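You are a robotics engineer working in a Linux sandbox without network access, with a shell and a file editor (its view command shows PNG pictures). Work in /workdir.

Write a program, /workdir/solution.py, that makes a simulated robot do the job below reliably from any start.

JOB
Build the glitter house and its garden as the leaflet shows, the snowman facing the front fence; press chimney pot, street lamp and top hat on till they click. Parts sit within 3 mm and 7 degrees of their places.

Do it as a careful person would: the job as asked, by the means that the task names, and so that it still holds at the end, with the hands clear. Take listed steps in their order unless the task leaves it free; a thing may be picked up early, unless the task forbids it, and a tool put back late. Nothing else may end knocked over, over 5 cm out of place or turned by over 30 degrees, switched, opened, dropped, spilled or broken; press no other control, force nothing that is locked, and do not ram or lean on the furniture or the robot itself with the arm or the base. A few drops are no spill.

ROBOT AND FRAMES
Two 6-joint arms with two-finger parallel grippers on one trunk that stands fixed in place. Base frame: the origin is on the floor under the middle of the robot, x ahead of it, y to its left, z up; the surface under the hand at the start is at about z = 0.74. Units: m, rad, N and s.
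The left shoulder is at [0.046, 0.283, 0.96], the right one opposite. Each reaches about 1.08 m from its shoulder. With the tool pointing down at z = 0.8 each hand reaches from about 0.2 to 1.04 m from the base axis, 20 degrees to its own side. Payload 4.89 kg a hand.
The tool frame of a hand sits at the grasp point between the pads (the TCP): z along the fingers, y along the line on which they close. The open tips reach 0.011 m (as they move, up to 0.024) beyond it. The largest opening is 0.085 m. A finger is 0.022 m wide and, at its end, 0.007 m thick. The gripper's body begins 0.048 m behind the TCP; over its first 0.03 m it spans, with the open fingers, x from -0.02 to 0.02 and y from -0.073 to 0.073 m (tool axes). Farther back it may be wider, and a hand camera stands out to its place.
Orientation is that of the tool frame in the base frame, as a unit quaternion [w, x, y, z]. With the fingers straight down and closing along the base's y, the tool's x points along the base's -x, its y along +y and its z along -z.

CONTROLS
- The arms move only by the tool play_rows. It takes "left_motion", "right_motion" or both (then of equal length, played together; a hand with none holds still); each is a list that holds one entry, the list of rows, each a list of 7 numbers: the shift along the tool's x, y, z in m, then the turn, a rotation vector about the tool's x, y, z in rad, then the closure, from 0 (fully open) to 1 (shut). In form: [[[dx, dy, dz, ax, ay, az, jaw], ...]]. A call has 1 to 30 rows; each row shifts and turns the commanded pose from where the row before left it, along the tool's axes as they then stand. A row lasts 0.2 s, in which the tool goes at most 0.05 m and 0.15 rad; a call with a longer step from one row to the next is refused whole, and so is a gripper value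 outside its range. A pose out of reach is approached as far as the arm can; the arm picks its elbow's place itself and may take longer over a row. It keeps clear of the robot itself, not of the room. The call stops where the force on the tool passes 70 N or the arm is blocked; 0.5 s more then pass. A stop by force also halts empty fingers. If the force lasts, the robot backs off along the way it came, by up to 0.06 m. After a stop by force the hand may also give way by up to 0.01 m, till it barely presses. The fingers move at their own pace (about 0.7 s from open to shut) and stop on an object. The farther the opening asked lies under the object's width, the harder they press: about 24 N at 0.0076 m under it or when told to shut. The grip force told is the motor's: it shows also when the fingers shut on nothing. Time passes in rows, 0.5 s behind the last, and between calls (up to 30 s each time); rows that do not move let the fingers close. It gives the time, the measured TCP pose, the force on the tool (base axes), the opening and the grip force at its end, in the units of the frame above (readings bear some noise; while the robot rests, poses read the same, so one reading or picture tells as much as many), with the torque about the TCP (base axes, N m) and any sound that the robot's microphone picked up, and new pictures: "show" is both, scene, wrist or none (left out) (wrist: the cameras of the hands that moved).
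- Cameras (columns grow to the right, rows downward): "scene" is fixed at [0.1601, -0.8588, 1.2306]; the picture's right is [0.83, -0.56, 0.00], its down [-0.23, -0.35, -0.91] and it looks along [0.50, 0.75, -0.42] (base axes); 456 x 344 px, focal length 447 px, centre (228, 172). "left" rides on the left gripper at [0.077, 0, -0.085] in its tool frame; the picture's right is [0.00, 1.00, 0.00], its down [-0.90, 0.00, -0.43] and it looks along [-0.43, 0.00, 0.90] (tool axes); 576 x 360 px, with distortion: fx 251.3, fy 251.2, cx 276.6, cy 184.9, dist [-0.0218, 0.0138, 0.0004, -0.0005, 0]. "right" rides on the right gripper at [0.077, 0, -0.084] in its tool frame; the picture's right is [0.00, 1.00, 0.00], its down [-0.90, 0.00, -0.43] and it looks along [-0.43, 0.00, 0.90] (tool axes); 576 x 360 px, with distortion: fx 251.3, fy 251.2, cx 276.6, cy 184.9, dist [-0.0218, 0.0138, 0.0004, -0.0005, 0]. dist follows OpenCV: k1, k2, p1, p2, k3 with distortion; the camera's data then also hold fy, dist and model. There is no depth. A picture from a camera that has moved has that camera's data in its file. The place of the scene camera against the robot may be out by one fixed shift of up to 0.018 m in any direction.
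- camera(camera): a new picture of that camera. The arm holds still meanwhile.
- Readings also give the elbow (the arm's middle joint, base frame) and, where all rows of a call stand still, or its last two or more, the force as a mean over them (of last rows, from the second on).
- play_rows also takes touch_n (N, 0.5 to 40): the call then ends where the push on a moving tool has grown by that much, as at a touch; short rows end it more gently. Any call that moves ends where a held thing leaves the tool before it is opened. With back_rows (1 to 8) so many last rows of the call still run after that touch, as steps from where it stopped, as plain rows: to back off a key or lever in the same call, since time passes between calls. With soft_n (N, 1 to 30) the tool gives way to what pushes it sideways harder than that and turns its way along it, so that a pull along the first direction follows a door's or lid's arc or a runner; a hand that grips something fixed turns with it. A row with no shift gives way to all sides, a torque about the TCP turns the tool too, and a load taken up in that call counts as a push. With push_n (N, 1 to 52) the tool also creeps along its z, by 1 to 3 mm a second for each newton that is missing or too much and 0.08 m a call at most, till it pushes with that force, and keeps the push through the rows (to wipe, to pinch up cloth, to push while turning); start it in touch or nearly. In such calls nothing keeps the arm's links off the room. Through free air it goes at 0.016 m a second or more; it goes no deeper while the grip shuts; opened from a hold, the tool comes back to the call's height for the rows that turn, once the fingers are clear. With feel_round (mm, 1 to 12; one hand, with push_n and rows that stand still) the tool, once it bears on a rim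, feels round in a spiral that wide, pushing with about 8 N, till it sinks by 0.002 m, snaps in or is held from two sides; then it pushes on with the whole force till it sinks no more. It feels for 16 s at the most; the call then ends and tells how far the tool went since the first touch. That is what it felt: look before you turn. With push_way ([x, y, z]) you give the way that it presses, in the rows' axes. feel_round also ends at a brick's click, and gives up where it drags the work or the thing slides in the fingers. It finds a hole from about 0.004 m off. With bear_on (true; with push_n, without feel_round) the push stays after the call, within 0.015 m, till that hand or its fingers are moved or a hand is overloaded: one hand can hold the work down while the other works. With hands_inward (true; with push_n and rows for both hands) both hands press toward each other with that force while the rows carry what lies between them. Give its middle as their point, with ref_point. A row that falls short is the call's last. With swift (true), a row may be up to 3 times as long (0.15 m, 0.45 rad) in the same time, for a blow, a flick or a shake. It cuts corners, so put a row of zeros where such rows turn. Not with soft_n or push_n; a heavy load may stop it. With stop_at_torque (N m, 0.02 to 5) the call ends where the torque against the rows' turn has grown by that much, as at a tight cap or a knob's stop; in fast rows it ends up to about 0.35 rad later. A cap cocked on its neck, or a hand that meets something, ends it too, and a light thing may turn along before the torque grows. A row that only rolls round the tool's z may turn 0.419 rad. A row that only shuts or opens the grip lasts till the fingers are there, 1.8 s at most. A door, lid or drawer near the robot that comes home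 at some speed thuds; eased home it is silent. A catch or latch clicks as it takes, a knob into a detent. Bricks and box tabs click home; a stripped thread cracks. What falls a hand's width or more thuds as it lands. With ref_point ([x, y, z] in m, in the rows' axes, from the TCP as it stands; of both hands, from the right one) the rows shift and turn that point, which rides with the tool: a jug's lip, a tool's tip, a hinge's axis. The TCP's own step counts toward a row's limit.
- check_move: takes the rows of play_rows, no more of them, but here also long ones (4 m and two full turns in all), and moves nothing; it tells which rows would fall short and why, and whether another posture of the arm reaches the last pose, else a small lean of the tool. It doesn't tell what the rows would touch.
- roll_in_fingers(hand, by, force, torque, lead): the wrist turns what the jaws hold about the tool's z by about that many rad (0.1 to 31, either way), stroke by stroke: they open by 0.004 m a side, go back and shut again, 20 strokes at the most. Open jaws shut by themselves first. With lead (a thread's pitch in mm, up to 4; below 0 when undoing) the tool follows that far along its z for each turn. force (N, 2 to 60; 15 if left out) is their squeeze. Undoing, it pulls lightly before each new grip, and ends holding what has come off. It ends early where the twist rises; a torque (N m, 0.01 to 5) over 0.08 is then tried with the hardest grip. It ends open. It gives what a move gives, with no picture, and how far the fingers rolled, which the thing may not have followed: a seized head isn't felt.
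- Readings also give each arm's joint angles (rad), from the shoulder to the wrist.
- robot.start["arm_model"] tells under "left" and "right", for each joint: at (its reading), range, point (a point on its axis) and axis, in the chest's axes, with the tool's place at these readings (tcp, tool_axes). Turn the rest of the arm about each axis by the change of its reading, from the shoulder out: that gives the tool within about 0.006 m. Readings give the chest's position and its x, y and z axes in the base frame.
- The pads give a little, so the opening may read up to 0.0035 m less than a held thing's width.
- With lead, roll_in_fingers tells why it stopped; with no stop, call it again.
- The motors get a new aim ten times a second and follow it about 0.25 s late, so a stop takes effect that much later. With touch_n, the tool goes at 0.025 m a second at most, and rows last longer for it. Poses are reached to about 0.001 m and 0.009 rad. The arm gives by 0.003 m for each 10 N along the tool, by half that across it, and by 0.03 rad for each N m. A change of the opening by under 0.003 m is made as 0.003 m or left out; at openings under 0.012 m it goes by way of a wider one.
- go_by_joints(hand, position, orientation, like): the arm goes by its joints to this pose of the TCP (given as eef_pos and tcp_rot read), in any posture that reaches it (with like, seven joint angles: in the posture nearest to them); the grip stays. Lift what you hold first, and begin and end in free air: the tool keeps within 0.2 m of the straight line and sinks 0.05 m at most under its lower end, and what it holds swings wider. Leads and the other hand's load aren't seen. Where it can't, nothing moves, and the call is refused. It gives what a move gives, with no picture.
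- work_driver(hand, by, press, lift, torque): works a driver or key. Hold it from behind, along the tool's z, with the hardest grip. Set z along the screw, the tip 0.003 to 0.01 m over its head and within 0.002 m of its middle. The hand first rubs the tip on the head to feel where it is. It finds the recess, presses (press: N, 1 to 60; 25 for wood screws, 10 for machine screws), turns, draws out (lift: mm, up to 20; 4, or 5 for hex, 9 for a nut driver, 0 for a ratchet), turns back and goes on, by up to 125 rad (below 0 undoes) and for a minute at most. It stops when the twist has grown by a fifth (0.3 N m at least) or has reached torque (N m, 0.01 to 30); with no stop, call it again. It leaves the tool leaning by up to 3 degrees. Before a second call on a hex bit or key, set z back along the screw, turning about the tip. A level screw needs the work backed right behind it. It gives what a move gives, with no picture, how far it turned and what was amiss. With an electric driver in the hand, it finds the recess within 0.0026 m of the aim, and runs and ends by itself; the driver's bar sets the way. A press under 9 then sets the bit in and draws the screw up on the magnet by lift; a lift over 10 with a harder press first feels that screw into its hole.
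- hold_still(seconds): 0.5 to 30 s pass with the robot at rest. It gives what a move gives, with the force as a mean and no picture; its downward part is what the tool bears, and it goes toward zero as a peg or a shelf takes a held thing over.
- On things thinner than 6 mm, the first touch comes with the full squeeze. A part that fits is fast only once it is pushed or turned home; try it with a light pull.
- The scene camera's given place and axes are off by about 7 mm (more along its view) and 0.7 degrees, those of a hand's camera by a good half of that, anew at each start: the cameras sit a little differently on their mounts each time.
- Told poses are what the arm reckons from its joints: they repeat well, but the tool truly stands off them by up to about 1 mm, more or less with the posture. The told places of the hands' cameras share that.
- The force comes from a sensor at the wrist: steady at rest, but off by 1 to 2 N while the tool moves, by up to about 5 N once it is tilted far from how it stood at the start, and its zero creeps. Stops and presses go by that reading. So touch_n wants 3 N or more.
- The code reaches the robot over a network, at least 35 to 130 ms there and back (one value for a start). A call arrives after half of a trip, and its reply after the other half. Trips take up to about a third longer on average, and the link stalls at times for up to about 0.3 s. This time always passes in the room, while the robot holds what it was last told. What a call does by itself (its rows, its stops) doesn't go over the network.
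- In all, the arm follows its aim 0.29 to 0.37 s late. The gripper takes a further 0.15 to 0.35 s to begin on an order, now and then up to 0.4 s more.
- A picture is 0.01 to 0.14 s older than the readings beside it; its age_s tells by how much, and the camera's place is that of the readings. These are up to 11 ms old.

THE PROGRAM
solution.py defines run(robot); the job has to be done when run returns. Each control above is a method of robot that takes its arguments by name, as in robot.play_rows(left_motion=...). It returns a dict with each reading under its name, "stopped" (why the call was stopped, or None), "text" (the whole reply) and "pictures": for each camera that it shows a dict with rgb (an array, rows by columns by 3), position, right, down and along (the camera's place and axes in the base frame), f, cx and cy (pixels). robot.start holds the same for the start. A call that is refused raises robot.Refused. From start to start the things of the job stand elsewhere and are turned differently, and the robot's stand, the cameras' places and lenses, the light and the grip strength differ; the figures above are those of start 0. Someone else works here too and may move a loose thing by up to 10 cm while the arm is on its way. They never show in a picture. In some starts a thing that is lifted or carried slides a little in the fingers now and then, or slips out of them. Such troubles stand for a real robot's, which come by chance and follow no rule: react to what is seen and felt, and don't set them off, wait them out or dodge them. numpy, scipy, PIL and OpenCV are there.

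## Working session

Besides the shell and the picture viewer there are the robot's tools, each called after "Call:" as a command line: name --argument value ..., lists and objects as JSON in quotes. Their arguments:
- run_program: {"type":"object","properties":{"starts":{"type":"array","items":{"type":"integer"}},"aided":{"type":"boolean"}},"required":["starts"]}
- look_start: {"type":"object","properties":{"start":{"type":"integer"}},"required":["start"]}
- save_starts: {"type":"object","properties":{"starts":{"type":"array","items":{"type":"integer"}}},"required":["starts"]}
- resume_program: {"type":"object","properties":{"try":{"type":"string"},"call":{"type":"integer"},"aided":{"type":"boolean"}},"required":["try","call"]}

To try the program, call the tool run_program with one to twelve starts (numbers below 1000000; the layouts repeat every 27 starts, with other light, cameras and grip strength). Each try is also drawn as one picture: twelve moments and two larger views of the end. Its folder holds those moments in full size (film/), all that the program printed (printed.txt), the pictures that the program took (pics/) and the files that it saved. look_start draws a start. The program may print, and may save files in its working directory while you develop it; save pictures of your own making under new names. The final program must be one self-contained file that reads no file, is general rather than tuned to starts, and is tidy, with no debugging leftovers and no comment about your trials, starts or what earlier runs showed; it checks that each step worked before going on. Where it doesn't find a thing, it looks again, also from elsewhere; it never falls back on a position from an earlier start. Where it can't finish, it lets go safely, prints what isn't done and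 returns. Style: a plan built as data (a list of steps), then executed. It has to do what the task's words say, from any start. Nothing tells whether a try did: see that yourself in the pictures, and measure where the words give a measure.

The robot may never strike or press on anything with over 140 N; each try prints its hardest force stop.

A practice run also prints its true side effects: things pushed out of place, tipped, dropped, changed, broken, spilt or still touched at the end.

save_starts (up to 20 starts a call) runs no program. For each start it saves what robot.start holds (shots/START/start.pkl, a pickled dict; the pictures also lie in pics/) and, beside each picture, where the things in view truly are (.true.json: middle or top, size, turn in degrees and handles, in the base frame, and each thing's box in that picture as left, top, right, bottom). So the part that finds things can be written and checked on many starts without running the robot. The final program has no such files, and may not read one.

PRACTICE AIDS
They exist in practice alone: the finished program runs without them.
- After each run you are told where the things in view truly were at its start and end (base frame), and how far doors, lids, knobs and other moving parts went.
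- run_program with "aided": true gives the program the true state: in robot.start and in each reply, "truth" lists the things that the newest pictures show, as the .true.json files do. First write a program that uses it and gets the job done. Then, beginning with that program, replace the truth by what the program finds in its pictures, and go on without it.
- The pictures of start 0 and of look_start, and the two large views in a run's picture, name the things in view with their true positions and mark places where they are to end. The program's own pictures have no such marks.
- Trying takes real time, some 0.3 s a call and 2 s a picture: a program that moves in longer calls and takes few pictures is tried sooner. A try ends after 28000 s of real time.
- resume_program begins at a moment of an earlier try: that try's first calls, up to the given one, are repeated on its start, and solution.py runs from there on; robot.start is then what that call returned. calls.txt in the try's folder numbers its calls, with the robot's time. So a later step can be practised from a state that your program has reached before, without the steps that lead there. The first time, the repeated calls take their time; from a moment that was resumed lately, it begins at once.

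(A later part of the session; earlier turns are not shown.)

```bash
cd /workdir; cat src/38_find.py src/40_relief.py src/50_hand.py
```

```text
# ---------------------------------------------------------------------------- finding the parts

Found = namedtuple("Found", "score frame")
NOTHING = Found(0.0, None)
FREE_FIT = np.r_[np.full(3, 6 * MM), np.full(3, 15 * DEG)]
LEVEL_FIT = np.array([4 * MM, 4 * MM, 0.05 * MM, 0.05 * DEG, 0.05 * DEG, 10 * DEG])
SLOT_FIT = np.r_[MM, MM, 0.05 * MM, np.full(3, 0.05 * DEG)]
HELD_FIT = np.array([1.5 * MM, 0.3 * MM, 3 * MM, 0.3 * DEG, 2 * DEG, 0.3 * DEG])
LEVELS = np.array([TABLE, BOARD, -9, RACK, 0]) * MM


def best_of(found):
    return max(found, key=lambda one: one.score, default=NOTHING)


def colour_spots(sights, kind, xs, ys, count):
    """Places in a stretch of the kit frame at which the pictures agree on the part's key colour."""
    key, radius = KINDS[kind].key, KINDS[kind].radius * MM
    cell = max(3 * MM, radius / 3)
    heights = np.arange(TABLE * MM + radius / 2, 0.055, 2 * cell)
    places = np.stack([flat_grid(pose(), np.arange(*xs, cell), np.arange(*ys, cell), z)
                       for z in heights])
    flat = places.reshape(-1, places.shape[2], 3)
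    votes, seen = np.zeros((2, *flat.shape[:2]))
    for sight in sights:
        view = sight.view
        blur = 0.5 * radius * view.focal[0] / np.linalg.norm(flat.mean((0, 1)) - sight.eye[:3, 3])
        pixels = view.project(flat, sight.eye)
        free = sight.free(pixels, sight.distance(flat) + 4 * MM)
        patches = sight.telltale(key)
        near, wide = (cv2.GaussianBlur(patches, (0, 0), b) for b in (blur, 3 * blur))
        free &= view.sample(sight.unclaimed, pixels) > 0.5
        votes += free * view.sample(np.sqrt(np.maximum(near - wide, 0)), pixels)
        seen += free
    votes = (votes / np.maximum(seen + 0.5, 2.5)).reshape(places.shape[:3])
    spots, least = [], max(0.08, 0.45 * votes.max())
    while len(spots) < count and votes.max() > least:
        spots.append(places[np.unravel_index(votes.argmax(), votes.shape)])
        votes[np.linalg.norm(places[..., :2] - spots[-1][:2], axis=-1) < 8 * MM + 1.5 * radius] = 0
    return spots


def resting_poses(kind, spot):
    """The ways in which the part may rest with its key colour over the spot."""
    key, _, tilts, turns, _ = KINDS[kind]
    centre = UP * np.mean([p.corners[:, 2].mean() for p in SHAPES[kind] if p.colour == key])
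    on_plate = FLOORS[-1].distance(np.array([[spot[0], spot[1], -MM]]))[0] < 0
    for tilt in tilts:
        span = 360 if tilt % 180 else 360 // turns if turns else 1
        for yaw in range(0, span, 12 if kind == "fence" else 20):
            axes = yawed(yaw * DEG) @ pitched(tilt * DEG)
            frame = pose(spot - axes @ centre, axes)
            yield raised(frame, (0 if on_plate else BOARD * MM) - lowest(kind, frame))


def judged(sights, kind, frame, found_share):
    score, share = likeness(sights, kind, frame)
    return Found(float(score[0] * min(1, share[0] / 0.4) * (0.4 + 0.6 * found_share)), frame)


def climbed(sights, kind, frame):
    """The best match near a pose, reached by trying ever smaller turns and shifts."""
    cube = np.array(list(itertools.product(range(-2, 3), repeat=3)))
    best = Found(-1, frame)
    for size, axis, sign in itertools.product((8, 5, 3, 2), np.eye(3), (1, -1)):
        spin, shifts = turn(axis * sign * size * DEG), cube * size / 5 * MM
        tried = best.frame @ pose(MIDDLES[kind] - spin @ MIDDLES[kind], spin)
        scores = likeness(sights, kind, tried, shifts)[0]
        best = best_of([best, Found(scores.max(), shifted(tried, shifts[scores.argmax()]))])
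    return best.frame


def settled(sights, kind, frame):
    """Fits the part freely and then, where that explains the pictures as well, as resting level."""
    if kind == "fence":
        frame = climbed(sights, kind, frame)
    wide = {"roof": (12, 9, 6, 4, 3), "fence": ()}.get(kind, (6, 4, 3))
    frame, share = refine(sights, kind, frame, FREE_FIT, reaches=(*wide, 2, 2))
    free = judged(sights, kind, frame, share)
    tilt = min(np.array(KINDS[kind].tilts) * DEG, key=lambda t: abs(t - tilt_of(frame)))
    lean = unit(np.cross(UP, frame[:3, 2])) * (tilt - tilt_of(frame))
    axes = turn(lean) @ frame[:3, :3]
    level = pose(middle_of(kind, frame) - axes @ MIDDLES[kind], axes)
    drop = min(LEVELS - lowest(kind, level), key=abs)
    if abs(drop) > 3 * MM or np.linalg.norm(lean) * MIDDLES[kind][2] > 2.5 * MM:
        return free
    level, level_share = refine(sights, kind, raised(level, drop), LEVEL_FIT, reaches=(3, 2, 2))
    return judged(sights, kind, level, level_share) if level_share > share - 0.08 else free


def faced(sights, snowman):
    """The snowman spun about its own axis till its nose lies where the pictures show it."""
    spun = [snowman @ pose(axes=yawed(angle * DEG)) for angle in range(0, 360, 8)]
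    nose = best_of(Found(likeness(sights, "snowman", frame, only="clay")[0][0], frame)
                   for frame in spun)
    return settled(sights, "snowman", nose.frame)


def recognise(sights, kind, spots):
    """The part's best explanations of the pictures near the spots, best first."""
    reach = (7 + 0.6 * KINDS[kind].radius) * MM
    steps = np.linspace(-reach, reach, 15)
    shifts = np.array([(x, y, z * MM) for x in steps for y in steps for z in (-9, 0, 9)])
    rough = {}
    for number, spot in enumerate(spots):
        for frame in resting_poses(kind, spot):
            score, share = likeness(sights, kind, frame, shifts)
            score *= np.minimum(1, share / 0.4)
            group = number, round(tilt_of(frame), 1), round(heading(frame) / 2)
            if score.max() > rough.get(group, NOTHING).score:
                rough[group] = Found(score.max(), shifted(frame, shifts[score.argmax()]))
    best = sorted(rough.values(), key=lambda found: -found.score)[:5]
    fitted = [settled(sights, kind, one.frame) for one in best if one.score > 0.6 * best[0].score]
    return sorted(fitted, key=lambda found: -found.score)


def in_slot(sights, kind, slot):
    """How well the pictures show the flat part standing in the slot, and where exactly."""
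    return judged(sights, kind, *refine(sights, kind, slot, SLOT_FIT, reaches=(3, 2, 2)))


def overlaps(kind, frame, parts):
    inner = middle_of(kind, frame) + 0.6 * (carry(frame, part_skin(kind)) - middle_of(kind, frame))
    inside = [piece.distance(carry(inverse(part.frame), inner)) < 2 * MM
              for part in parts for piece in part.pieces]
    return np.mean(np.any(inside or [[False]], 0)) > 0.3


def seen_in_hand(sight, kind, frame):
    """Where a held part is now, given where it was; it may have slid between the pads."""
    closing, fingerway = sight.view.tool[:3, 1:3].T
    axes = np.stack([unit(np.cross(closing, UP)), closing, unit(UP - closing * closing[2])], 1)
    ways = [-UP, fingerway] if angle_between(-UP, fingerway) > 15 * DEG else [-UP]
    slides = [0 * UP] + [way * length * MM for way in ways for length in (4, 8, 12)]
    fits = [judged([sight], kind, *refine([sight], kind, shifted(frame, slide), HELD_FIT, axes,
                                          reaches=(4, 3, 2, 2))) for slide in slides]
    best = best_of(fits)
    return best if best.score > 1.15 * fits[0].score else fits[0]


# ---------------------------------------------------------------------------- room to move

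MAP_CORNER, MAP_SIZE = np.array([-400, -800]), np.array([800, 1500])
MOST_ROOM = 12


def map_cells(points):
    return np.clip(np.rint(points[..., :2] / MM).astype(int) - MAP_CORNER, 0, MAP_SIZE - 1)


def painted(heights, bodies):
    """A map of heights, one cell to the millimetre, with the bodies added."""
    heights = heights.copy()
    for body, piece in ((body, piece) for body in bodies for piece in body.pieces):
        corners = carry(body.frame, piece.corners)
        (x0, y0), (x1, y1) = map_cells(corners.min(0)), map_cells(corners.max(0)) + 1
        spots = (np.mgrid[x0:x1, y0:y1].reshape(2, -1).T + MAP_CORNER) * MM
        sky = corners.mean(0) + 1000 * UP
        depth = first_hits([piece], body.frame, sky, np.c_[spots, np.zeros(len(spots))] - sky)[1]
        window = heights[x0:x1, y0:y1]
        window[:] = np.maximum(window, (sky[2] * (1 - depth)).reshape(window.shape))
    return heights


@functools.lru_cache(None)
def bare_heights():
    return painted(np.full(MAP_SIZE, -0.5, np.float32), FIXTURES)


def afloat(kind, frame):
    """The pose, raised where it would have the part slightly sunk into the bench."""
    points = carry(frame, CORNERS[kind])
    sunk = np.max(bare_heights()[tuple(map_cells(points).T)] - points[:, 2])
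    return raised(frame, sunk) if 0 < sunk < 3.5 * MM else frame


class Relief:
    """The bench as seen from above, and the same grown by one millimetre after another."""

    def __init__(self, parts):
        self.parts, self.heights = parts, painted(bare_heights(), parts)
        self.layers = np.empty((MOST_ROOM, *MAP_SIZE), np.float32)
        grown = self.heights + np.float32(MM)
        for i in range(MOST_ROOM):
            kernel = cv2.getStructuringElement(cv2.MORPH_CROSS if i % 2 else cv2.MORPH_RECT, (3, 3))
            grown = self.layers[i] = cv2.dilate(grown, kernel) + np.float32(0.25 * MM)

    def depth(self, points, layer=None):
        """How far the points lie under the relief."""
        x, y = np.moveaxis(map_cells(points), -1, 0)
        return (self.heights if layer is None else self.layers[layer])[x, y] - points[..., 2]

    def room(self, points):
        """How many whole millimetres each set of points stays clear, on any vertical way."""
        room = np.full(points.shape[:-1], MOST_ROOM)
        near = self.depth(points, -1) > 0
        x, y = map_cells(points[near]).T
        room[near] = np.sum(self.layers[:, x, y] < points[near][:, 2], 0)
        return room.min(-1)

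    def lift(self, tools, skin):
        """By how much the tool poses have to rise for the skin to pass over everything."""
        return max(0.0, self.depth(carry_all(tools, skin), -1).max() + 10 * MM)

    def free_spots(self, count):
        """Places on the board, at the side of the loose parts, that are far from anything."""
        bare = abs(self.heights - BOARD * MM) < MM
        bare[:, map_cells(np.zeros(3))[1]:] = False
        edge, tall = (cv2.distanceTransform(mask.astype(np.uint8), cv2.DIST_L2, 5)
                      for mask in (bare, self.heights < 3 * MM))
        openness = np.minimum(edge, 30) + np.minimum(tall, 80) * (edge > 18)
        for _ in range(count):
            x, y = np.unravel_index(openness.argmax(), openness.shape)
            if edge[x, y] > 18:
                yield np.array([*(MAP_CORNER + (x, y)), BOARD]) * MM
            cv2.circle(openness, (int(y), int(x)), 45, 0, -1)


# ---------------------------------------------------------------------------- the arms

LENS = np.array([0.077, 0, -0.085])
LENS_ALONG = unit([-0.43, 0, 0.903])
LENS_DOWN = unit([-0.903, 0, -0.43])


def tool_axes(yaw, tilt=0.0):
    """The tool turned about the vertical, its fingers tilted away from its camera's side."""
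    return yawed(yaw) @ pitched(-tilt) @ DOWN


def viewing(target, yaw, tilt, distance, height=-0.25):
    """The tool pose from which the camera sees the target at this height in its picture."""
    axes = tool_axes(yaw, tilt)
    return pose(target - axes @ (LENS + unit(LENS_ALONG + height * LENS_DOWN) * distance), axes)


class Arm:
    """The kinematics of one arm."""

    def __init__(self, start, side, base):
        model = start["arm_model"][side]
        chest = base @ pose(start["chest position"], np.array(start["chest axes"]).T)
        self.used = [i for i, axis in enumerate(model["axis"]) if any(axis)]
        self.home = np.array(model["at"])[self.used]
        self.limits = np.array(model["range"])[self.used]
        self.points = carry(chest, np.array(model["point"])[self.used])
        self.axes = unit(np.array(model["axis"])[self.used] @ chest[:3, :3].T)
        self.tool = chest @ pose(model["tcp"], np.array(model["tool_axes"]).T)

    def forward(self, joints):
        """The tool's pose, and each joint's place and axis."""
        moved, points, axes = np.eye(4), [], []
        for point, axis, angle in zip(self.points, self.axes, joints - self.home):
            points.append(carry(moved, point))
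            axes.append(moved[:3, :3] @ axis)
            spin = turn(axis * angle)
            moved = moved @ pose(point - spin @ point, spin)
        return moved @ self.tool, np.array(points), np.array(axes)

    def bearing(self, place):
        """The direction of the arm's plane when the tool is at this place."""
        reach = place[:2] - self.points[0, :2]
        offset = (self.tool[:3, 3] - self.points[0]) @ self.axes[1]
        sideways = np.clip(offset / np.linalg.norm(reach), -1, 1)
        return math.atan2(reach[1], reach[0]) - math.asin(sideways)

    def angles(self, tool):
        """The tool's lean (two numbers) and its roll, counted as the wrist can reach it."""
        lean = swing(-UP, tool[:3, 2])
        roll = heading(turn(-lean) @ tool[:3, :3] @ DOWN)
        bearing = self.bearing(tool[:3, 3] - tool[:3, 2] * 0.24)
        return np.array([lean[0], lean[1], bearing + wrapped(roll - bearing)])

    def between(self, a, b, step, turn_step=0.12):
        """Poses after a up to b, along a straight line and without wrapping the wrist."""
        first, change = self.angles(a), self.angles(b) - self.angles(a)
        way = b[:3, 3] - a[:3, 3]
        count = max(1, math.ceil(np.linalg.norm(way) / step),
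                    math.ceil((np.linalg.norm(change[:2]) + abs(change[2])) / turn_step))
        poses = []
        for share in np.arange(1, count + 1) / count:
            lean_x, lean_y, roll = first + change * share
            poses.append(pose(a[:3, 3] + way * share, turn([lean_x, lean_y, 0]) @ tool_axes(roll)))
        return poses

    def solve(self, tool):
        """Whether the arm reaches the tool pose with ease."""
        joints = self.home.copy()
        stages = self.between(self.tool, tool, 0.2, 0.6)
        for goal in stages + [tool] * 4:
            now, points, axes = self.forward(joints)
            miss = np.r_[goal[:3, 3] - now[:3, 3], turn_vector(goal[:3, :3] @ now[:3, :3].T)]
            rates = np.c_[np.cross(axes, now[:3, 3] - points), axes].T
            change = np.linalg.solve(rates.T @ rates + 1e-4 * np.eye(6), rates.T @ miss)
            joints += change / max(1.0, abs(change).max())
        inside = np.all((joints > self.limits[:, 0] + 0.12) & (joints < self.limits[:, 1] - 0.12))
        return bool(inside and abs(miss).max() < 2 * MM and abs(math.sin(joints[4])) > 0.35)


class Hand:
    """Moves one hand and keeps its latest readings."""

    def __init__(self, robot, side):
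        self.robot, self.side, self.camera = robot, side, Camera()
        self.sign = 1 if side == "left" else -1
        self.base = pose()
        self.arm = Arm(robot.start, side, self.base)
        self.jaw, self.holding, self.clicked = 0.0, False, False
        self.reach, self.barred = {}, []
        self.read(robot.start)
        self.aim = self.now

    def work_in(self, frame):
        """From now on all poses are given in this frame."""
        self.base, self.aim, self.now = (inverse(frame) @ p for p in (self.base, self.aim, self.now))
        self.arm, self.reach = Arm(self.robot.start, self.side, self.base), {}

    def parking(self):
        return self.base @ pose([0.38, 0.55 * self.sign, 1.1], DOWN)

    def read(self, reply):
        w, x, y, z = reply[self.side + "_tcp_rot"]
        axes = Rotation.from_quat([x, y, z, w]).as_matrix()
        self.now = self.base @ pose(reply[self.side + "_eef_pos"], axes)
        self.gap = reply[self.side + "_finger_gap"]
        self.force = np.array(reply[self.side + "_ft_force"])
        self.clicked |= any(sound in str(reply.get("heard")) for sound in ("snap", "click"))

    def view(self):
        picture = self.robot.camera(camera=self.side)["pictures"][self.side]
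        return View(picture, self.camera, self.base, self.now, self.gap)

    def motion(self, poses):
        """The rows that take the commanded pose through the poses."""
        steps = [inverse(a) @ b for a, b in zip([self.aim, *poses], poses)]
        rows = [[float(v) for v in (*s[:3, 3], *turn_vector(s[:3, :3]), self.jaw)] for s in steps]
        return {self.side + "_motion": [rows]}

    def strain(self, tool):
        """A small cost for a wrist that is rolled far round."""
        return 0.04 * (1 + unit(tool[:2, 1]) @ [0, -1])

    def reaches(self, tool):
        key = (*np.rint(tool[:3, 3] / 0.04), *np.rint(tool[:3, :3] * 30).ravel())
        if key not in self.reach:
            self.reach[key] = self.arm.solve(tool)
        near = (apart(tool, barred) for barred in self.barred)
        return self.reach[key] and not any(way < 0.05 and angle < 0.35 for way, angle in near)

    def confirms(self, tool):
        """Asks the robot whether the arm keeps clear of its body there, with some room to spare."""
        spare = shifted(tool, 15 * MM * unit((self.base - tool)[:3, 3]))
        poses = [*self.arm.between(self.aim, raised(spare, 0.08), 0.25, 0.6), spare]
        if "fall short" in self.robot.check_move(**self.motion(poses))["text"]:
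            self.barred.append(tool)
            return False
        return True

    def play(self, poses, **options):
        """Takes the commanded pose through the poses, a row each. Returns why it stopped."""
        for first in range(0, len(poses), 30):
            batch = poses[first:first + 30]
            reply = self.robot.play_rows(**self.motion(batch), **options)
            self.read(reply)
            self.track_aim(batch, reply["stopped"], options)
            if self.holding and (reply["stopped"] or not self.pinches()):
                self.check_hold()
            if reply["stopped"]:
                return reply["stopped"]
        return None

    def pinches(self):
        """Whether something keeps the fingers from closing as far as they were told."""
        return self.gap > (1 - self.jaw) * FULL_GAP + 1.4 * MM

    def check_hold(self):
        self.read(self.robot.play_rows(**self.motion([self.aim] * 2)))
        if not self.pinches():
            self.holding = False
            raise Trouble(f"the part left the {self.side} hand")

    def track_aim(self, batch, stopped, options):
        """Keeps the idea of the commanded pose in step with where the tool turns out to be."""
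        way = -UP if "push_n" in options else unit(batch[-1][:3, 3] - self.aim[:3, 3])
        self.aim = batch[-1]
        if stopped or "push_n" in options:
            self.aim = shifted(self.aim, way * ((self.now - self.aim)[:3, 3] @ way))
        miss = (self.now - self.aim)[:3, 3]
        twist = turn_vector(self.now[:3, :3] @ self.aim[:3, :3].T)
        reset = "soft_n" in options or "measured" in (stopped or "")
        if reset or np.linalg.norm(miss) > 2.5 * MM or np.linalg.norm(twist) > 1.5 * DEG:
            self.aim = self.now
        elif way.any() and not options:
            self.aim = pose(self.aim[:3, 3] + 0.25 * miss, turn(0.15 * twist) @ self.aim[:3, :3])

    def move(self, goal, step=0.04):
        """Goes to the goal in a straight line through free air."""
        for _ in range(3):
            stopped = self.play(self.arm.between(self.aim, goal, step))
            if stopped:
                raise Trouble(f"the {self.side} hand was stopped: {stopped}")
            if abs(self.now - goal)[:3, 3].max() < 2 * MM and abs(self.now - goal).max() < 0.03:
                return
        self.barred.append(goal)
        raise Trouble(f"the {self.side} hand cannot reach its goal")

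    def feel_to(self, goal, step=2 * MM, **options):
        """Goes toward the goal till it touches something. Returns whether it did."""
        return bool(self.play(self.arm.between(self.aim, goal, step), touch_n=4, **options))

    def lift_off(self):
        """Lifts the held part clear, giving way where it sticks in a slot."""
        top = self.now[2, 3] + 12 * MM
        for give in ({}, {"soft_n": 1.5}, {"soft_n": 1.5}):
            if give:
                self.play([self.aim] * 6, **give)
            if not self.feel_to(raised(self.aim, top - self.aim[2, 3]), **give):
                return
        raise Trouble("it is stuck")

    def push(self, force, **options):
        """Presses straight down for a moment."""
        way = [float(v) for v in -UP @ self.aim[:3, :3]]
        self.play([self.aim] * 5, push_n=force, push_way=way, **options)

    def open_to(self, gap):
        self.holding = False
        self.jaw = float(np.clip(1 - gap / FULL_GAP, 0, 1))
        self.play([self.aim])

    def travel(self, goal, relief, load=np.zeros((0, 3)), opening=None):
        """Goes to the goal: straight up as far as needed, across, and straight down."""
        gaps = {whole_mm(self.gap), whole_mm(self.gap if opening is None else opening)}
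        sagging = load - 10 * MM * UP @ goal[:3, :3]
        skin = np.vstack([load, sagging, *map(hand_skin, gaps)])
        ends = [raised(p, relief.lift([p], skin)) for p in (self.aim, goal)]
        extra = relief.lift(self.arm.between(*ends, 0.012), skin)
        first, last = (raised(p, extra) for p in ends)
        pace = 0.03 if self.holding else 0.04
        if first[2, 3] > self.aim[2, 3] + 2 * MM:
            self.move(first, step=0.012)
        if opening is not None:
            self.open_to(opening)
        if last[2, 3] > goal[2, 3] + 2 * MM:
            self.move(last, pace)
            self.move(goal, step=0.012)
        else:
            self.move(goal, pace)
```

```bash
cd /workdir; cat src/60_plan.py src/65_steps.py
```

```text
# ---------------------------------------------------------------------------- planning the moves

Berth = namedtuple("Berth", "cost tool opening")
Move = namedtuple("Move", "cost width held take leave")
NO_BERTH = Berth(math.inf, None, None)
NO_MOVE = Move(math.inf, None, None, None, None)


@functools.lru_cache(None)
def grips(kind):
    """The ways to hold a part: their costs, widths (mm) and tool poses in the part's frame."""
    found = []
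    for rank, (width, ways, half, bottom, top) in enumerate(HOLDS[kind]):
        patch = lattice((-half, bottom), (half, top), 1).reshape(-1, 2)
        step, most = (2, 130) if half < 5 else (5, 50)
        stances = [pose(axes=yawed(way * DEG)) for way in ways]
        if ways is ENDS:
            most, stances = 0, [pose(MIDDLES[kind], turn([way * DEG, 0, 0])) for way in ways]
        for pitch in range(-most, most + 1, 10):
            axes = tool_axes(0, pitch * DEG)
            across, along = (patch @ axes[::2, ::2]).T
            sideways = 1.5 * step * np.arange(-12, 13) + across.mean()
            for x, tip in itertools.product(sideways, np.arange(along.max() + 6, along.min(), -step)):
                touched = (abs(across - x) < PAD_HALF / MM - 2) & (along < tip - 1) & (along > tip - 30)
                if touched.sum() < 4:
                    continue
                spread = math.sqrt(12 * (across[touched].var() + along[touched].var()))
                cost = (0.3 * rank + (6 / spread) ** 2 + ((across[touched].mean() - x) / 20) ** 2
                        + (patch[touched, 0].mean() / 35) ** 2 + (tip - along[touched].max() > 8) * 0.1)
                tool = pose(axes @ [x * MM, 0, tip * MM - tip_reach(width * MM)], axes)
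                found += [(cost, width, stance @ tool) for stance in stances]
    return [np.array(column) for column in zip(*found)]


@functools.lru_cache(None)
def grips_cleanly(kind, index):
    """Whether the hand touches the part only where this grip means it to."""
    _, widths, tools = grips(kind)
    skin = carry(tools[index], hand_skin(int(widths[index]) + 4))
    return clearance(skin, [Body(SHAPES[kind], pose())], 2 * MM) > 1.2 * MM


def stance_costs(tools):
    """Prefers an upright hand whose jaws close level."""
    lean = np.arccos(np.clip(-tools[..., 2, 2], -1, 1)) / DEG
    cost = 0.4 * (lean / 60) ** 2 + 3 * tools[..., 2, 1] ** 2
    return np.where((lean < 68) & (abs(tools[..., 2, 1]) < 0.4), cost, math.inf)


def best_berth(hand, reliefs, tools, width, margins):
    """Of some tool poses, the one that leaves most room for the jaws: when they are opened by one
    of the margins in the first relief, and when they are closed to the width in the second."""
    costs = stance_costs(tools)
    tools, costs, options = tools[np.isfinite(costs)], costs[np.isfinite(costs)], []
    closed = reliefs[1].room(carry_all(tools, hand_skin(width)))
    tools, costs, closed = tools[closed > 0], costs[closed > 0], closed[closed > 0]
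    for opening in {min(width + 2 * margin, whole_mm(FULL_GAP)) for margin in margins}:
        skin = hand_skin(opening) + UP * (tip_reach(width * MM) - tip_reach(opening * MM))
        rooms = np.minimum(reliefs[0].room(carry_all(tools, skin)), closed + 1)
        options += [Berth(cost + 4 / room ** 2 + 0.002 * (opening - width) + hand.strain(tool),
                          tool, opening * MM) for tool, cost, room in zip(tools, costs, rooms) if room]
    options.sort(key=lambda berth: berth.cost)
    return next((berth for berth in options if hand.reaches(berth.tool)), NO_BERTH)


class Stand:
    """A part at one place in the relief of the others, with the room that each grip has there."""

    def __init__(self, hand, kind, frame, others, margins):
        self.hand, self.kind, self.margins = hand, kind, margins
        self.relief, self.rest = Relief([*others.parts, Body(SHAPES[kind], frame)]), others
        self.tools = equivalents(kind, frame)[None] @ grips(kind)[2][:, None]
        self.least_costs = stance_costs(self.tools).min(1) + 0.1
        self.berths = {}

    def berth(self, index):
        if index not in self.berths:
            self.berths[index] = best_berth(self.hand, (self.relief, self.rest), self.tools[index],
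                                            int(grips(self.kind)[1][index]), self.margins)
        return self.berths[index]


def cheapest_move(source, target, limit, whim):
    """The cheapest grip under the limit that suits both stands; whim stirs the choice a little."""
    costs, widths, tools = grips(source.kind)
    costs = costs + whim * np.random.default_rng().random(len(costs))
    bounds = costs + source.least_costs + target.least_costs
    best = NO_MOVE._replace(cost=limit)
    for index in np.argsort(bounds):
        if bounds[index] >= best.cost:
            break
        if grips_cleanly(source.kind, index):
            cost = costs[index] + source.berth(index).cost
            if cost + target.least_costs[index] < best.cost > cost + target.berth(index).cost:
                best = Move(cost + target.berth(index).cost, widths[index] * MM, inverse(tools[index]),
                            source.berth(index), target.berth(index))
    return best if best.take else NO_MOVE


def best_move(source, target, limit, whim):
    """The cheapest move under the limit whose ends the robot confirms to be in reach."""
    while True:
        move = cheapest_move(source, target, limit, whim)
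        if not move.take or all(source.hand.confirms(end.tool) for end in (move.take, move.leave)):
            return move
        source.berths, target.berths = {}, {}


def viewpoints(hand, kind, frame, others):
    """Two tool poses that show much of the part from well apart."""
    relief, rest = Relief([*others, Body(SHAPES[kind], frame)]), Relief(others)
    middle, points = middle_of(kind, frame), carry(frame, part_skin(kind))
    nearest = 0.125 + 1.6 * np.linalg.norm(points - middle, axis=1).max()
    options = []
    for yaw, tilt in itertools.product(range(-140, 141, 20), (5, 25, 38)):
        for distance in nearest + np.arange(0, 0.2, 0.025):
            tool = viewing(middle, yaw * DEG, tilt * DEG, distance)
            if not relief.lift([tool], hand_skin(whole_mm(hand.gap))):
                way = unit(carry(tool, LENS) - middle)
                lines = points[:, None] + np.outer(np.arange(0.012, 0.14, 0.004), way)
                seen = points[np.all(rest.depth(lines) < 0, 1) & (points[:, 2] > BOARD * MM)]
                area = len(np.unique(np.rint(np.cross(seen, way) / (6 * MM)), axis=0))
                options.append((area / distance * (1 - hand.strain(tool)), way, tool))
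                break
    options = [option for option in options if hand.reaches(option[2])]
    pairs = itertools.combinations(options, 2)
    best = max(pairs, key=lambda p: p[0][0] * p[1][0] * angle_between(p[0][1], p[1][1]) ** 2,
               default=())
    if not best:
        raise Trouble(f"the {hand.side} hand cannot get a view of the {kind}")
    return sorted((tool for _, _, tool in best), key=lambda tool: abs(tool - hand.aim).sum())


# ---------------------------------------------------------------------------- the leaflet's steps

# How a part goes into its place: how deep (mm), the shifts (mm) and turns (degrees) at which to try
# for the way in, whether to feel round for it, whether it clicks, and how far (mm) from its place
# it may then be seen.
Fit = namedtuple("Fit", "depth probes feels clicks slack")
ROUND_ABOUT = sorted(((1.7 * (i + j / 2), 1.47 * j, 0) for i in range(-3, 4) for j in range(-3, 4)),
                     key=lambda p: (round(math.hypot(*p), 1), math.atan2(*p[:2])))
SLOT = Fit(9, ((0, 0, 0), (1.5, 1.5, 0), (-1.5, -1.5, 0)), True, False, 4.5)
PEG = Fit(8, tuple(ROUND_ABOUT[:19]), False, True, 4.5)
TO_AND_FRO = ((0, 0, 0), *((side * x, 0, spin) for x, spin in (
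    (0.9, 0), (1.8, 0), (0.5, 0.9), (0.5, -0.9), (1.4, 0.9), (1.4, -0.9), (2.8, 0)) for side in (1, -1)))
RIDGE = Fit(8, TO_AND_FRO, False, False, 3)
REST = Fit(4, ((0, 0, 0),), False, False, 0)

# The part's foot goes to place (mm) and yaw (degrees) on the plate, or on another part. It comes
# down aside of that (mm) where it has to get past something.
Step = namedtuple("Step", "name kind side fit place yaw on aside", defaults=(0, None, (0, 0)))
PLAN = [
    Step("tea light", "tea light", "right", SLOT, (40, 30, -9)),
    Step("right wall", "side wall", "left", SLOT, (40, -4.5, -9), yaw=90),
    Step("left wall", "side wall", "left", SLOT, (40, 64.5, -9), yaw=90),
    Step("door gable", "door gable", "left", SLOT, (10, 30, -9), aside=(-4, 0)),
    Step("back gable", "back gable", "left", SLOT, (70, 30, -9), aside=(4, 0)),
    Step("roof", "roof", "right", RIDGE, (40, 30, 40.8)),
    Step("chimney pot", "chimney pot", "right", PEG, (0, 0, 70), on="roof"),
    Step("tall tree", "tall tree", "right", SLOT, (64, -50, -9)),
    Step("back tree", "small tree", "right", SLOT, (64, -110, -9)),
    Step("left tree", "small tree", "right", SLOT, (-4, 96, -9), aside=(-3, 5)),
    Step("street lamp", "street lamp", "right", PEG, (*LAMP_PEG, 0)),
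    Step("snowman", "snowman", "right", SLOT, (-4, -76, -9)),
    Step("top hat", "top hat", "right", PEG, (0, 0, 51), on="snowman"),
    Step("gate", "gate", "left", SLOT, (-64, 30, -9)),
    Step("right fence", "fence", "left", SLOT, (-64, -83, -9)),
    Step("middle fence", "fence", "left", SLOT, (-64, -24, -9)),
    Step("left fence", "fence", "left", SLOT, (-64, 84, -9)),
    Step("side fence", "fence", "left", SLOT, (-28, -127, -9), yaw=90),
]
KIND_OF = {step.name: step.kind for step in PLAN}
```

```bash
cd /workdir; cat src/70_build.py
```

```text
# ---------------------------------------------------------------------------- keeping track

# Views as (sideways shift, yaw, tilt), for the right hand; the left takes their mirror images.
CALIBRATION = ((0, -65, -10), (0, 0, -15), (0, 0, 22), (0, 85, 5))
SURVEY = ((0.04, -140, 15), (0.08, -12, 15), (-0.08, 12, 15), (-0.04, 140, 15))
INSPECTION = ((0, -130, 20), (-0.05, -70, 25), (0, 0, 25), (0.05, 70, 25), (0, 130, 20))
ZONES = (-0.28, 0.0, 0.28)
SURE, LIKELY, DOUBTFUL = 0.45, 0.3, 0.15


class Bench:
    """Knows where the parts are, by looking with whichever hand is at work."""

    def __init__(self, robot):
        self.hands = {side: Hand(robot, side) for side in ("right", "left")}
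        self.hand = self.hands["right"]
        self.where, self.done, self.refuted = {}, set(), []

    def parts(self, without=None):
        return [Body(SHAPES[KIND_OF[name]], frame) for name, frame in self.where.items()
                if name != without]

    def sights(self, views, without=None):
        bodies = FIXTURES + self.parts(without)
        return [Sight(view, bodies) for view in views]

    def use(self, side):
        if side != self.hand.side:
            self.hand.travel(self.hand.parking(), Relief(self.parts()))
            self.hand = self.hands[side]

    def look(self, tools):
        """A picture from each of the tool poses, or from above it where there is no room."""
        hand, relief, views = self.hand, Relief(self.parts()), []
        for tool in tools:
            tool = raised(tool, relief.lift([tool], hand_skin(whole_mm(hand.gap))))
            if hand.reaches(tool):
                hand.travel(tool, relief)
                views.append(hand.view())
        return views

    def look_over(self, y, views, distance, spin=0):
        mirror = -self.hand.sign
        return self.look([viewing(np.array([-0.01, y + mirror * shift, 0]), mirror * (yaw + spin) * DEG,
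                                  tilt * DEG, distance) for shift, yaw, tilt in views])

    def find_plate(self):
        """Parks both hands, finds the plate and has each hand take its bearings from it."""
        for hand in self.hands.values():
            hand.move(raised(hand.aim, max(0, hand.parking()[2, 3] - hand.aim[2, 3])))
            hand.move(hand.parking())
        for x, y in ((0.58, 0), (0.5, -0.2), (0.5, 0.2), (0.66, 0)):
            around = pose([x, y, TABLE_HEIGHT - TABLE * MM])
            self.hand.move(viewing(around[:3, 3], 0, 5 * DEG, 0.42))
            score, kit = match_plate(self.hand.view(), around, 0.36, np.arange(-30, 31, 3) * DEG)
            if score > 0.5:
                break
        else:
            raise Trouble("the base plate is nowhere to be seen")
        for hand in self.hands.values():
            hand.work_in(kit)
        for side in self.hands:
            self.use(side)
            self.take_bearings()
            self.take_stock(ZONES[0 if side == "right" else 2])

    def take_bearings(self):
        for spin in (0, 20, -20):
            views = self.look_over(0, CALIBRATION, 0.23, spin)
            kit = max((match_plate(view, pose(), 0.2, np.arange(-6, 7, 2) * DEG) for view in views),
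                      key=lambda match: match[0])[1]
            kit, share = calibrate(views, kit)
            if share > 0.8:
                self.hand.camera.white = plate_white(views, kit)
                return self.hand.work_in(kit)
            self.hand.camera.error = np.zeros(6)
        raise Trouble(f"the {self.hand.side} camera cannot make out the plate's slots")

    def goal(self, step):
        place = pose(np.array(step.place) * MM, yawed(step.yaw * DEG))
        return pose(carry(self.where[step.on], place[:3, 3])) if step.on else place

    def slots(self, step):
        """The slots in which a flat part may be standing."""
        return RACK_SLOTS + [self.goal(step)] if step.kind in PANELS else []

    def loose_steps(self):
        """This hand's remaining steps, those with the most telling parts first."""
        steps = [step for step in PLAN if step.side == self.hand.side and step.name not in self.done]
        return sorted(steps, key=lambda step: list(KINDS).index(step.kind))

    def contradicts(self, views, name):
        """Whether the pictures show the part's place without the part."""
        steps = np.linspace(-3, 3, 5) * MM
        shifts = np.array([(x, y, 0) for x in steps for y in steps])
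        score, share = likeness(self.sights(views, name), KIND_OF[name], self.where[name], shifts)
        return share.mean() > 0.5 and score.max() < 0.22

    def take_stock(self, near):
        """Checks that the loose parts are still where they were, and searches for any others."""
        known = [step.name for step in self.loose_steps() if step.name in self.where]
        if known:
            middle = np.mean([self.where[name][1, 3] for name in known])
            views = self.look_over(middle, [(0, 0, 10)], 0.36)
            for name in known:
                if self.contradicts(views, name):
                    near = self.where.pop(name)[1, 3]
        zones = sorted(ZONES, key=lambda y: abs(y - near))
        surveys = [(np.clip(near, -0.3, 0.3), 0), (zones[0], 30), (zones[1], 0), (zones[2], 0)]
        for y, spin in surveys:
            lost = [step for step in self.loose_steps() if step.name not in self.where]
            if not lost:
                return
            views = self.look_over(y, SURVEY, 0.33 - spin / 1000, spin)
            scores = [self.search(views, step, y) for step in lost]
            for step, score in zip(lost, scores):
                if DOUBTFUL < score < SURE and self.look_closely(step) is None:
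                    if self.search(views, step, y) > DOUBTFUL:
                        self.look_closely(step)
        self.refuted.clear()

    def search(self, views, step, y):
        """Notes the likeliest place of the part in the pictures, and returns how likely it is."""
        sights, kind = self.sights(views), step.kind

        def plausible(frame):
            return not overlaps(kind, frame, self.parts()) and all(
                np.linalg.norm(middle_of(kind, frame) - place) > 15 * MM
                for other, place in self.refuted if other == kind)

        def likeliest(found):
            return best_of(one for one in found if one.score > 0 and plausible(one.frame))

        best = likeliest(in_slot(sights, kind, slot) for slot in self.slots(step))
        if best.score < SURE:
            spots = colour_spots(sights, kind, (-0.155, 0.16), (y - 0.28, y + 0.26), 5)
            best = likeliest([best, *recognise(sights, kind, spots)])
        if best.score > DOUBTFUL:
            self.where[step.name] = best.frame
        return best.score

    def refit(self, sights, step, found):
        """Takes a flat part to stand in a slot where it is near one, and finds the snowman's nose."""
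        if step.kind == "snowman":
            return faced(sights, found.frame)
        middle = middle_of(step.kind, found.frame)
        near = [slot for slot in self.slots(step)
                if np.linalg.norm(middle_of(step.kind, slot) - middle) < 12 * MM]
        slotted = best_of(in_slot(sights, step.kind, slot) for slot in near)
        return slotted if slotted.score > 0.75 * found.score else found

    def look_closely(self, step, expected=False):
        """The part's pose from two close views, or None if it is not about where it was.

        Unless it is expected in just that pose, all other ways of lying there are tried as well.
        """
        kind = step.kind
        for _ in range(3):
            guess = self.where[step.name]
            views = self.look(viewpoints(self.hand, kind, guess, self.parts(step.name)))
            sights = self.sights(views, step.name)
            found = settled(sights, kind, guess)
            if found.score < LIKELY or not (expected or kind in PANELS):
                x, y, _ = middle_of(kind, guess)
                spots = colour_spots(sights, kind, (x - 0.05, x + 0.05), (y - 0.05, y + 0.05), 1)
                found = best_of([found, *recognise(sights, kind, spots)])
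            found = self.refit(sights, step, found)
            if found.score < (DOUBTFUL + 0.05 if expected else LIKELY):
                break
            self.where[step.name] = afloat(kind, found.frame)
            if np.linalg.norm(middle_of(kind, found.frame) - middle_of(kind, guess)) < 15 * MM:
                return self.where[step.name]
        self.refuted.append((kind, middle_of(kind, self.where.pop(step.name))))
        return None


# ---------------------------------------------------------------------------- building

TRIES = 12
MOST_COST = 14
HOVER = 20
PICK_MARGINS, PLACE_MARGINS = (3, 4, 6, 9), (3, 5, 8)

# Somewhere to take a part to, with a guess at what it will cost to go on from there.
Stop = namedtuple("Stop", "cost frame fit aside", defaults=((0, 0),))


class Builder(Bench):
    """Carries out the steps."""

    def __init__(self, robot):
        super().__init__(robot)
        self.clicked = set()

    def seated(self, step, frame):
        goal, turns = self.goal(step), KINDS[step.kind].turns
        miss = np.linalg.norm(middle_of(step.kind, frame) - middle_of(step.kind, goal))
        twist = wrapped(turns * (heading(frame) - heading(goal))) / max(turns, 1)
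        lean, most_twist = (20, 180) if step.fit.clicks else (10, 10 if step.kind in PANELS else 4)
        return miss < step.fit.slack * MM and tilt_of(frame) < lean * DEG and abs(twist) < most_twist * DEG

    def carry_out(self, step):
        """Works at the step till the part is seen in its place."""
        self.use(step.side)
        just_put, detours, troubles = False, 0, 0
        for _ in range(TRIES):
            try:
                if not just_put:
                    self.take_stock(self.hand.now[1, 3])
                if step.name not in self.where or self.look_closely(step, just_put) is None:
                    raise Trouble("it is not where it was last seen")
                if not self.seated(step, self.where[step.name]):
                    just_put = self.advance(step, 1.5 * detours, 0.15 * troubles)
                    detours += not just_put
                elif step.fit.clicks and step.name not in self.clicked:
                    self.press_home(step)
                else:
                    return self.done.add(step.name)
            except Trouble as trouble:
                print(f"{step.name}: {trouble}")
                self.let_go()
                just_put, troubles = False, troubles + 1
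        raise Trouble(f"the {step.name} would not go into its place")

    def advance(self, step, reluctance, whim):
        """Takes the part to its place if it can, and says so. Else it takes it to a stopover,
        or a neighbour out of its way."""
        place = Stop(0, self.goal(step), step.fit, step.aside)
        here = middle_of(step.kind, self.where[step.name])
        reached = self.bring(step, [place, *self.stopovers(step, here, reluctance)], whim)
        if reached:
            return reached is place
        distances = {other: np.linalg.norm(middle_of(other.kind, self.where[other.name]) - here)
                     for other in PLAN if other.name in self.where.keys() - self.done - {step.name}}
        for other in sorted(distances, key=distances.get):
            if distances[other] < 0.11 and self.look_closely(other) is not None:
                if self.bring(other, self.stopovers(other, here, 0), whim):
                    return False
        raise Trouble("there is no room to take it")

    def stopovers(self, step, away_from, reluctance):
        """Free places to put the part down in, with a guess at the cost of going on from there."""
        kind, others, stops = step.kind, self.parts(step.name), []
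        for spot in Relief(others).free_spots(3):
            attitudes = [] if kind in PANELS else [(1.5, np.eye(3))]
            attitudes += [(3.5, yawed(yaw * DEG) @ pitched(KINDS[kind].tilts[1] * DEG))
                          for yaw in range(0, 360, 60)]
            attitudes += [(7, self.where[step.name][:3, :3])] * (kind not in PANELS)
            for cost, axes in attitudes:
                frame = pose(spot - axes @ MIDDLES[kind], axes)
                frame = raised(frame, spot[2] + 2.5 * MM - lowest(kind, frame))
                stops.append(Stop(cost + reluctance, frame, REST))
        if kind in PANELS:
            stops += [Stop(1.5 + reluctance, slot, SLOT) for slot in RACK_SLOTS
                      if clearance(carry(slot, part_skin(kind)), others, 0.01) > 5 * MM]
        return sorted((stop for stop in stops if np.linalg.norm(stop.frame[:3, 3] - away_from) > 0.05),
                      key=lambda stop: stop.cost)

    def bring(self, step, stops, whim):
        """Takes the part to the stop that costs least in all, and returns that stop, if any."""
        hand, kind, others = self.hand, step.kind, Relief(self.parts(step.name))
        source = Stand(hand, kind, self.where[step.name], others, PICK_MARGINS)
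        limit, move, chosen = MOST_COST + stops[-1].cost if stops else 0, NO_MOVE, None
        for stop in stops:
            if limit - stop.cost > 1:
                target = Stand(hand, kind, stop.frame, others, PLACE_MARGINS)
                other = best_move(source, target, min(limit - stop.cost, MOST_COST), whim)
                if other.take:
                    limit, move, chosen = other.cost + stop.cost - 0.2, other, stop
        if chosen:
            held = self.pick(step, move, source.relief)
            origin = move.take.tool @ move.held
            del self.where[step.name]
            self.refuted.clear()
            try:
                self.put(step, held, chosen._replace(frame=move.leave.tool @ move.held), move.leave)
            except Trouble:
                slotted = kind in PANELS and lowest(kind, origin) < -7 * MM and tilt_of(origin) < 0.1
                if hand.holding:
                    self.put(step, held, Stop(0, origin, SLOT if slotted else REST), move.take)
                raise
        return chosen

    def pick(self, step, move, relief):
        """Grips the part. Returns its pose in the tool frame."""
        hand, take = self.hand, move.take.tool
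        top = carry(self.where[step.name], CORNERS[step.kind])[:, 2].max()
        rise = top + 15 * MM - carry(take, hand_skin(whole_mm(move.take.opening)))[:, 2].min()
        hand.travel(raised(take, rise), relief, opening=move.take.opening)
        if self.contradicts([hand.view()], step.name):
            raise Trouble("it has been moved")
        if hand.feel_to(take, 4 * MM) and hand.now[2, 3] > take[2, 3] + 3 * MM:
            raise Trouble("the fingers met something on their way down")
        hand.open_to(move.width - KINDS[step.kind].squeeze * MM)
        miss, width = inverse(hand.now) @ take, hand.gap
        try:
            if not hand.pinches() or abs(width - move.width) > 3 * MM:
                raise Trouble(f"the fingers closed to {whole_mm(width)} mm")
            hand.holding = True
            hand.lift_off()
        except Trouble:
            hand.open_to(move.take.opening)
            raise
        return pose(miss[:3, 3] * [1, 0, 1], turn(turn_vector(miss[:3, :3]) * [0, 1, 0])) @ move.held

    def put(self, step, held, stop, berth):
        """Carries the held part to the stop, fits it there and lets go."""
        hand = self.hand
        over = shifted(stop.frame, np.array([*stop.aside, stop.fit.depth + HOVER]) * MM)
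        hand.travel(over @ inverse(held), Relief(self.parts()), carry(held, part_skin(step.kind)))
        held = self.regauged(step.kind, held)
        hand.clicked = False
        self.enter(held, stop)
        if stop.fit.clicks:
            for force in (8, 13, 18):
                if not hand.clicked:
                    hand.push(force)
            if hand.clicked:
                self.clicked.add(step.name)
        self.where[step.name] = raised(stop.frame, -2.5 * MM * (stop.fit is REST and stop.cost > 0))
        hand.open_to(berth.opening)

    def regauged(self, kind, held):
        """The held part's pose in the tool frame, corrected where the camera shows that it has
        shifted sideways or turned. How far it has slid down is left for the touch to tell."""
        hand = self.hand
        believed = hand.now @ held
        seen = seen_in_hand(self.sights([hand.view()])[0], kind, believed)
        shift = middle_of(kind, seen.frame) - middle_of(kind, believed)
        lean = angle_between(seen.frame[:3, 2], believed[:3, 2])
        if seen.score > SURE and (np.linalg.norm(shift[:2]) > 2.2 * MM or lean > 4 * DEG):
            return inverse(hand.now) @ raised(seen.frame, -shift[2])
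        return held

    def enter(self, held, stop):
        """Lowers the held part till it is in its slot or over its peg.

        It is in when it stands well under the rim. The rim counts as high as the highest touch,
        since a part that has slid down in the fingers meets everything early.
        """
        hand, fit = self.hand, stop.fit

        def tool(probe, above):
            x, y, spin = probe
            frame = shifted(stop.frame, np.array([x, y, above]) * MM)
            return frame @ pose(axes=yawed(spin * DEG)) @ inverse(held)

        def height():
            return ((hand.now - tool((0, 0, 0), 0))[2, 3]) / MM

        rim, start, probes, misses = fit.depth, fit.depth + HOVER, list(fit.probes), {}
        if any(stop.aside):
            if hand.feel_to(tool((*stop.aside, 0), fit.depth + 4)):
                rim = height()
            start = rim + 4
            hand.move(tool((*stop.aside, 0), start), step=3 * MM)
        while probes:
            probe = probes.pop(0)
            hand.move(tool(probe, start), step=3 * MM)
            hand.feel_to(tool(probe, -12))
            rim = max(rim, height())
            if fit.feels and height() > max(1.5, rim - 7):
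                hand.push(8)
            if fit.feels and height() > rim - 4.5:
                hand.push(10, feel_round=3)
            if fit is REST or height() <= rim - 4.5:
                return
            probes[:0] = [earlier for earlier in misses if misses[earlier] <= rim - 4.5]
            misses = {p: at for p, at in {**misses, probe: height()}.items() if at > rim - 4.5}
            start = rim + (4 if rim > fit.depth + 12 else fit.depth + 3)
            hand.move(raised(hand.aim, (start - height()) * MM), step=4 * MM)
        raise Trouble("it found no way in")

    def press_home(self, step):
        """Presses on the part's top with the shut fingers till it clicks."""
        hand, relief = self.hand, Relief(self.parts(step.name))
        top = carry(self.where[step.name], 2 * MIDDLES[step.kind])
        tools = np.array([pose(top, tool_axes(yaw * DEG)) @ pose([0, 3 * MM, -tip_reach(0)])
                          for yaw in range(0, 360, 30)])
        berth = best_berth(hand, (relief, relief), tools, 0, (0,))
        if berth.tool is None:
            raise Trouble("there is no room to press it")
        hand.travel(raised(berth.tool, 15 * MM), Relief(self.parts()), opening=0)
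        hand.clicked = False
        hand.feel_to(raised(berth.tool, -6 * MM))
        for force in (15, 25, 35, 45, 52):
            if not hand.clicked:
                hand.push(force)
        if not hand.clicked and hand.now[2, 3] > berth.tool[2, 3] + 3 * MM:
            raise Trouble("it does not go home")
        self.clicked.add(step.name)

    def let_go(self):
        """Sets down whatever the hand still holds, right where it is."""
        hand = self.hand
        with contextlib.suppress(Trouble):
            if hand.holding:
                hand.feel_to(raised(hand.aim, -0.3), 3 * MM)
                hand.open_to(hand.gap + 10 * MM)

    def disturbed(self):
        """The steps whose parts no longer look as if they were in their places."""
        self.use("right")
        views = self.look_over(0, INSPECTION, 0.27)
        for step in PLAN:
            sights, frame = self.sights(views, step.name), self.where[step.name]
            if likeness(sights, step.kind, frame)[1][0] > 0.25:
                found = self.refit(sights, step, settled(sights, step.kind, frame))
                if found.score < DOUBTFUL or (found.score > LIKELY and not self.seated(step, found.frame)):
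                    yield step

    def finish(self):
        """Lets go and takes the hand out of the way."""
        self.let_go()
        self.hand.travel(self.hand.parking(), Relief(self.parts()))


def run(robot):
    builder = Builder(robot)
    try:
        builder.find_plate()
        for step in PLAN:
            builder.carry_out(step)
        for step in list(builder.disturbed()):
            builder.done.remove(step.name)
            builder.carry_out(step)
    except (Trouble, robot.Refused) as trouble:
        print(f"Stopped: {trouble}")
    with contextlib.suppress(Trouble, robot.Refused):
        builder.finish()
    missing = [step.name for step in PLAN if step.name not in builder.done]
    print("Not done: " + ", ".join(missing) if missing else "The house and its garden are built.")
```

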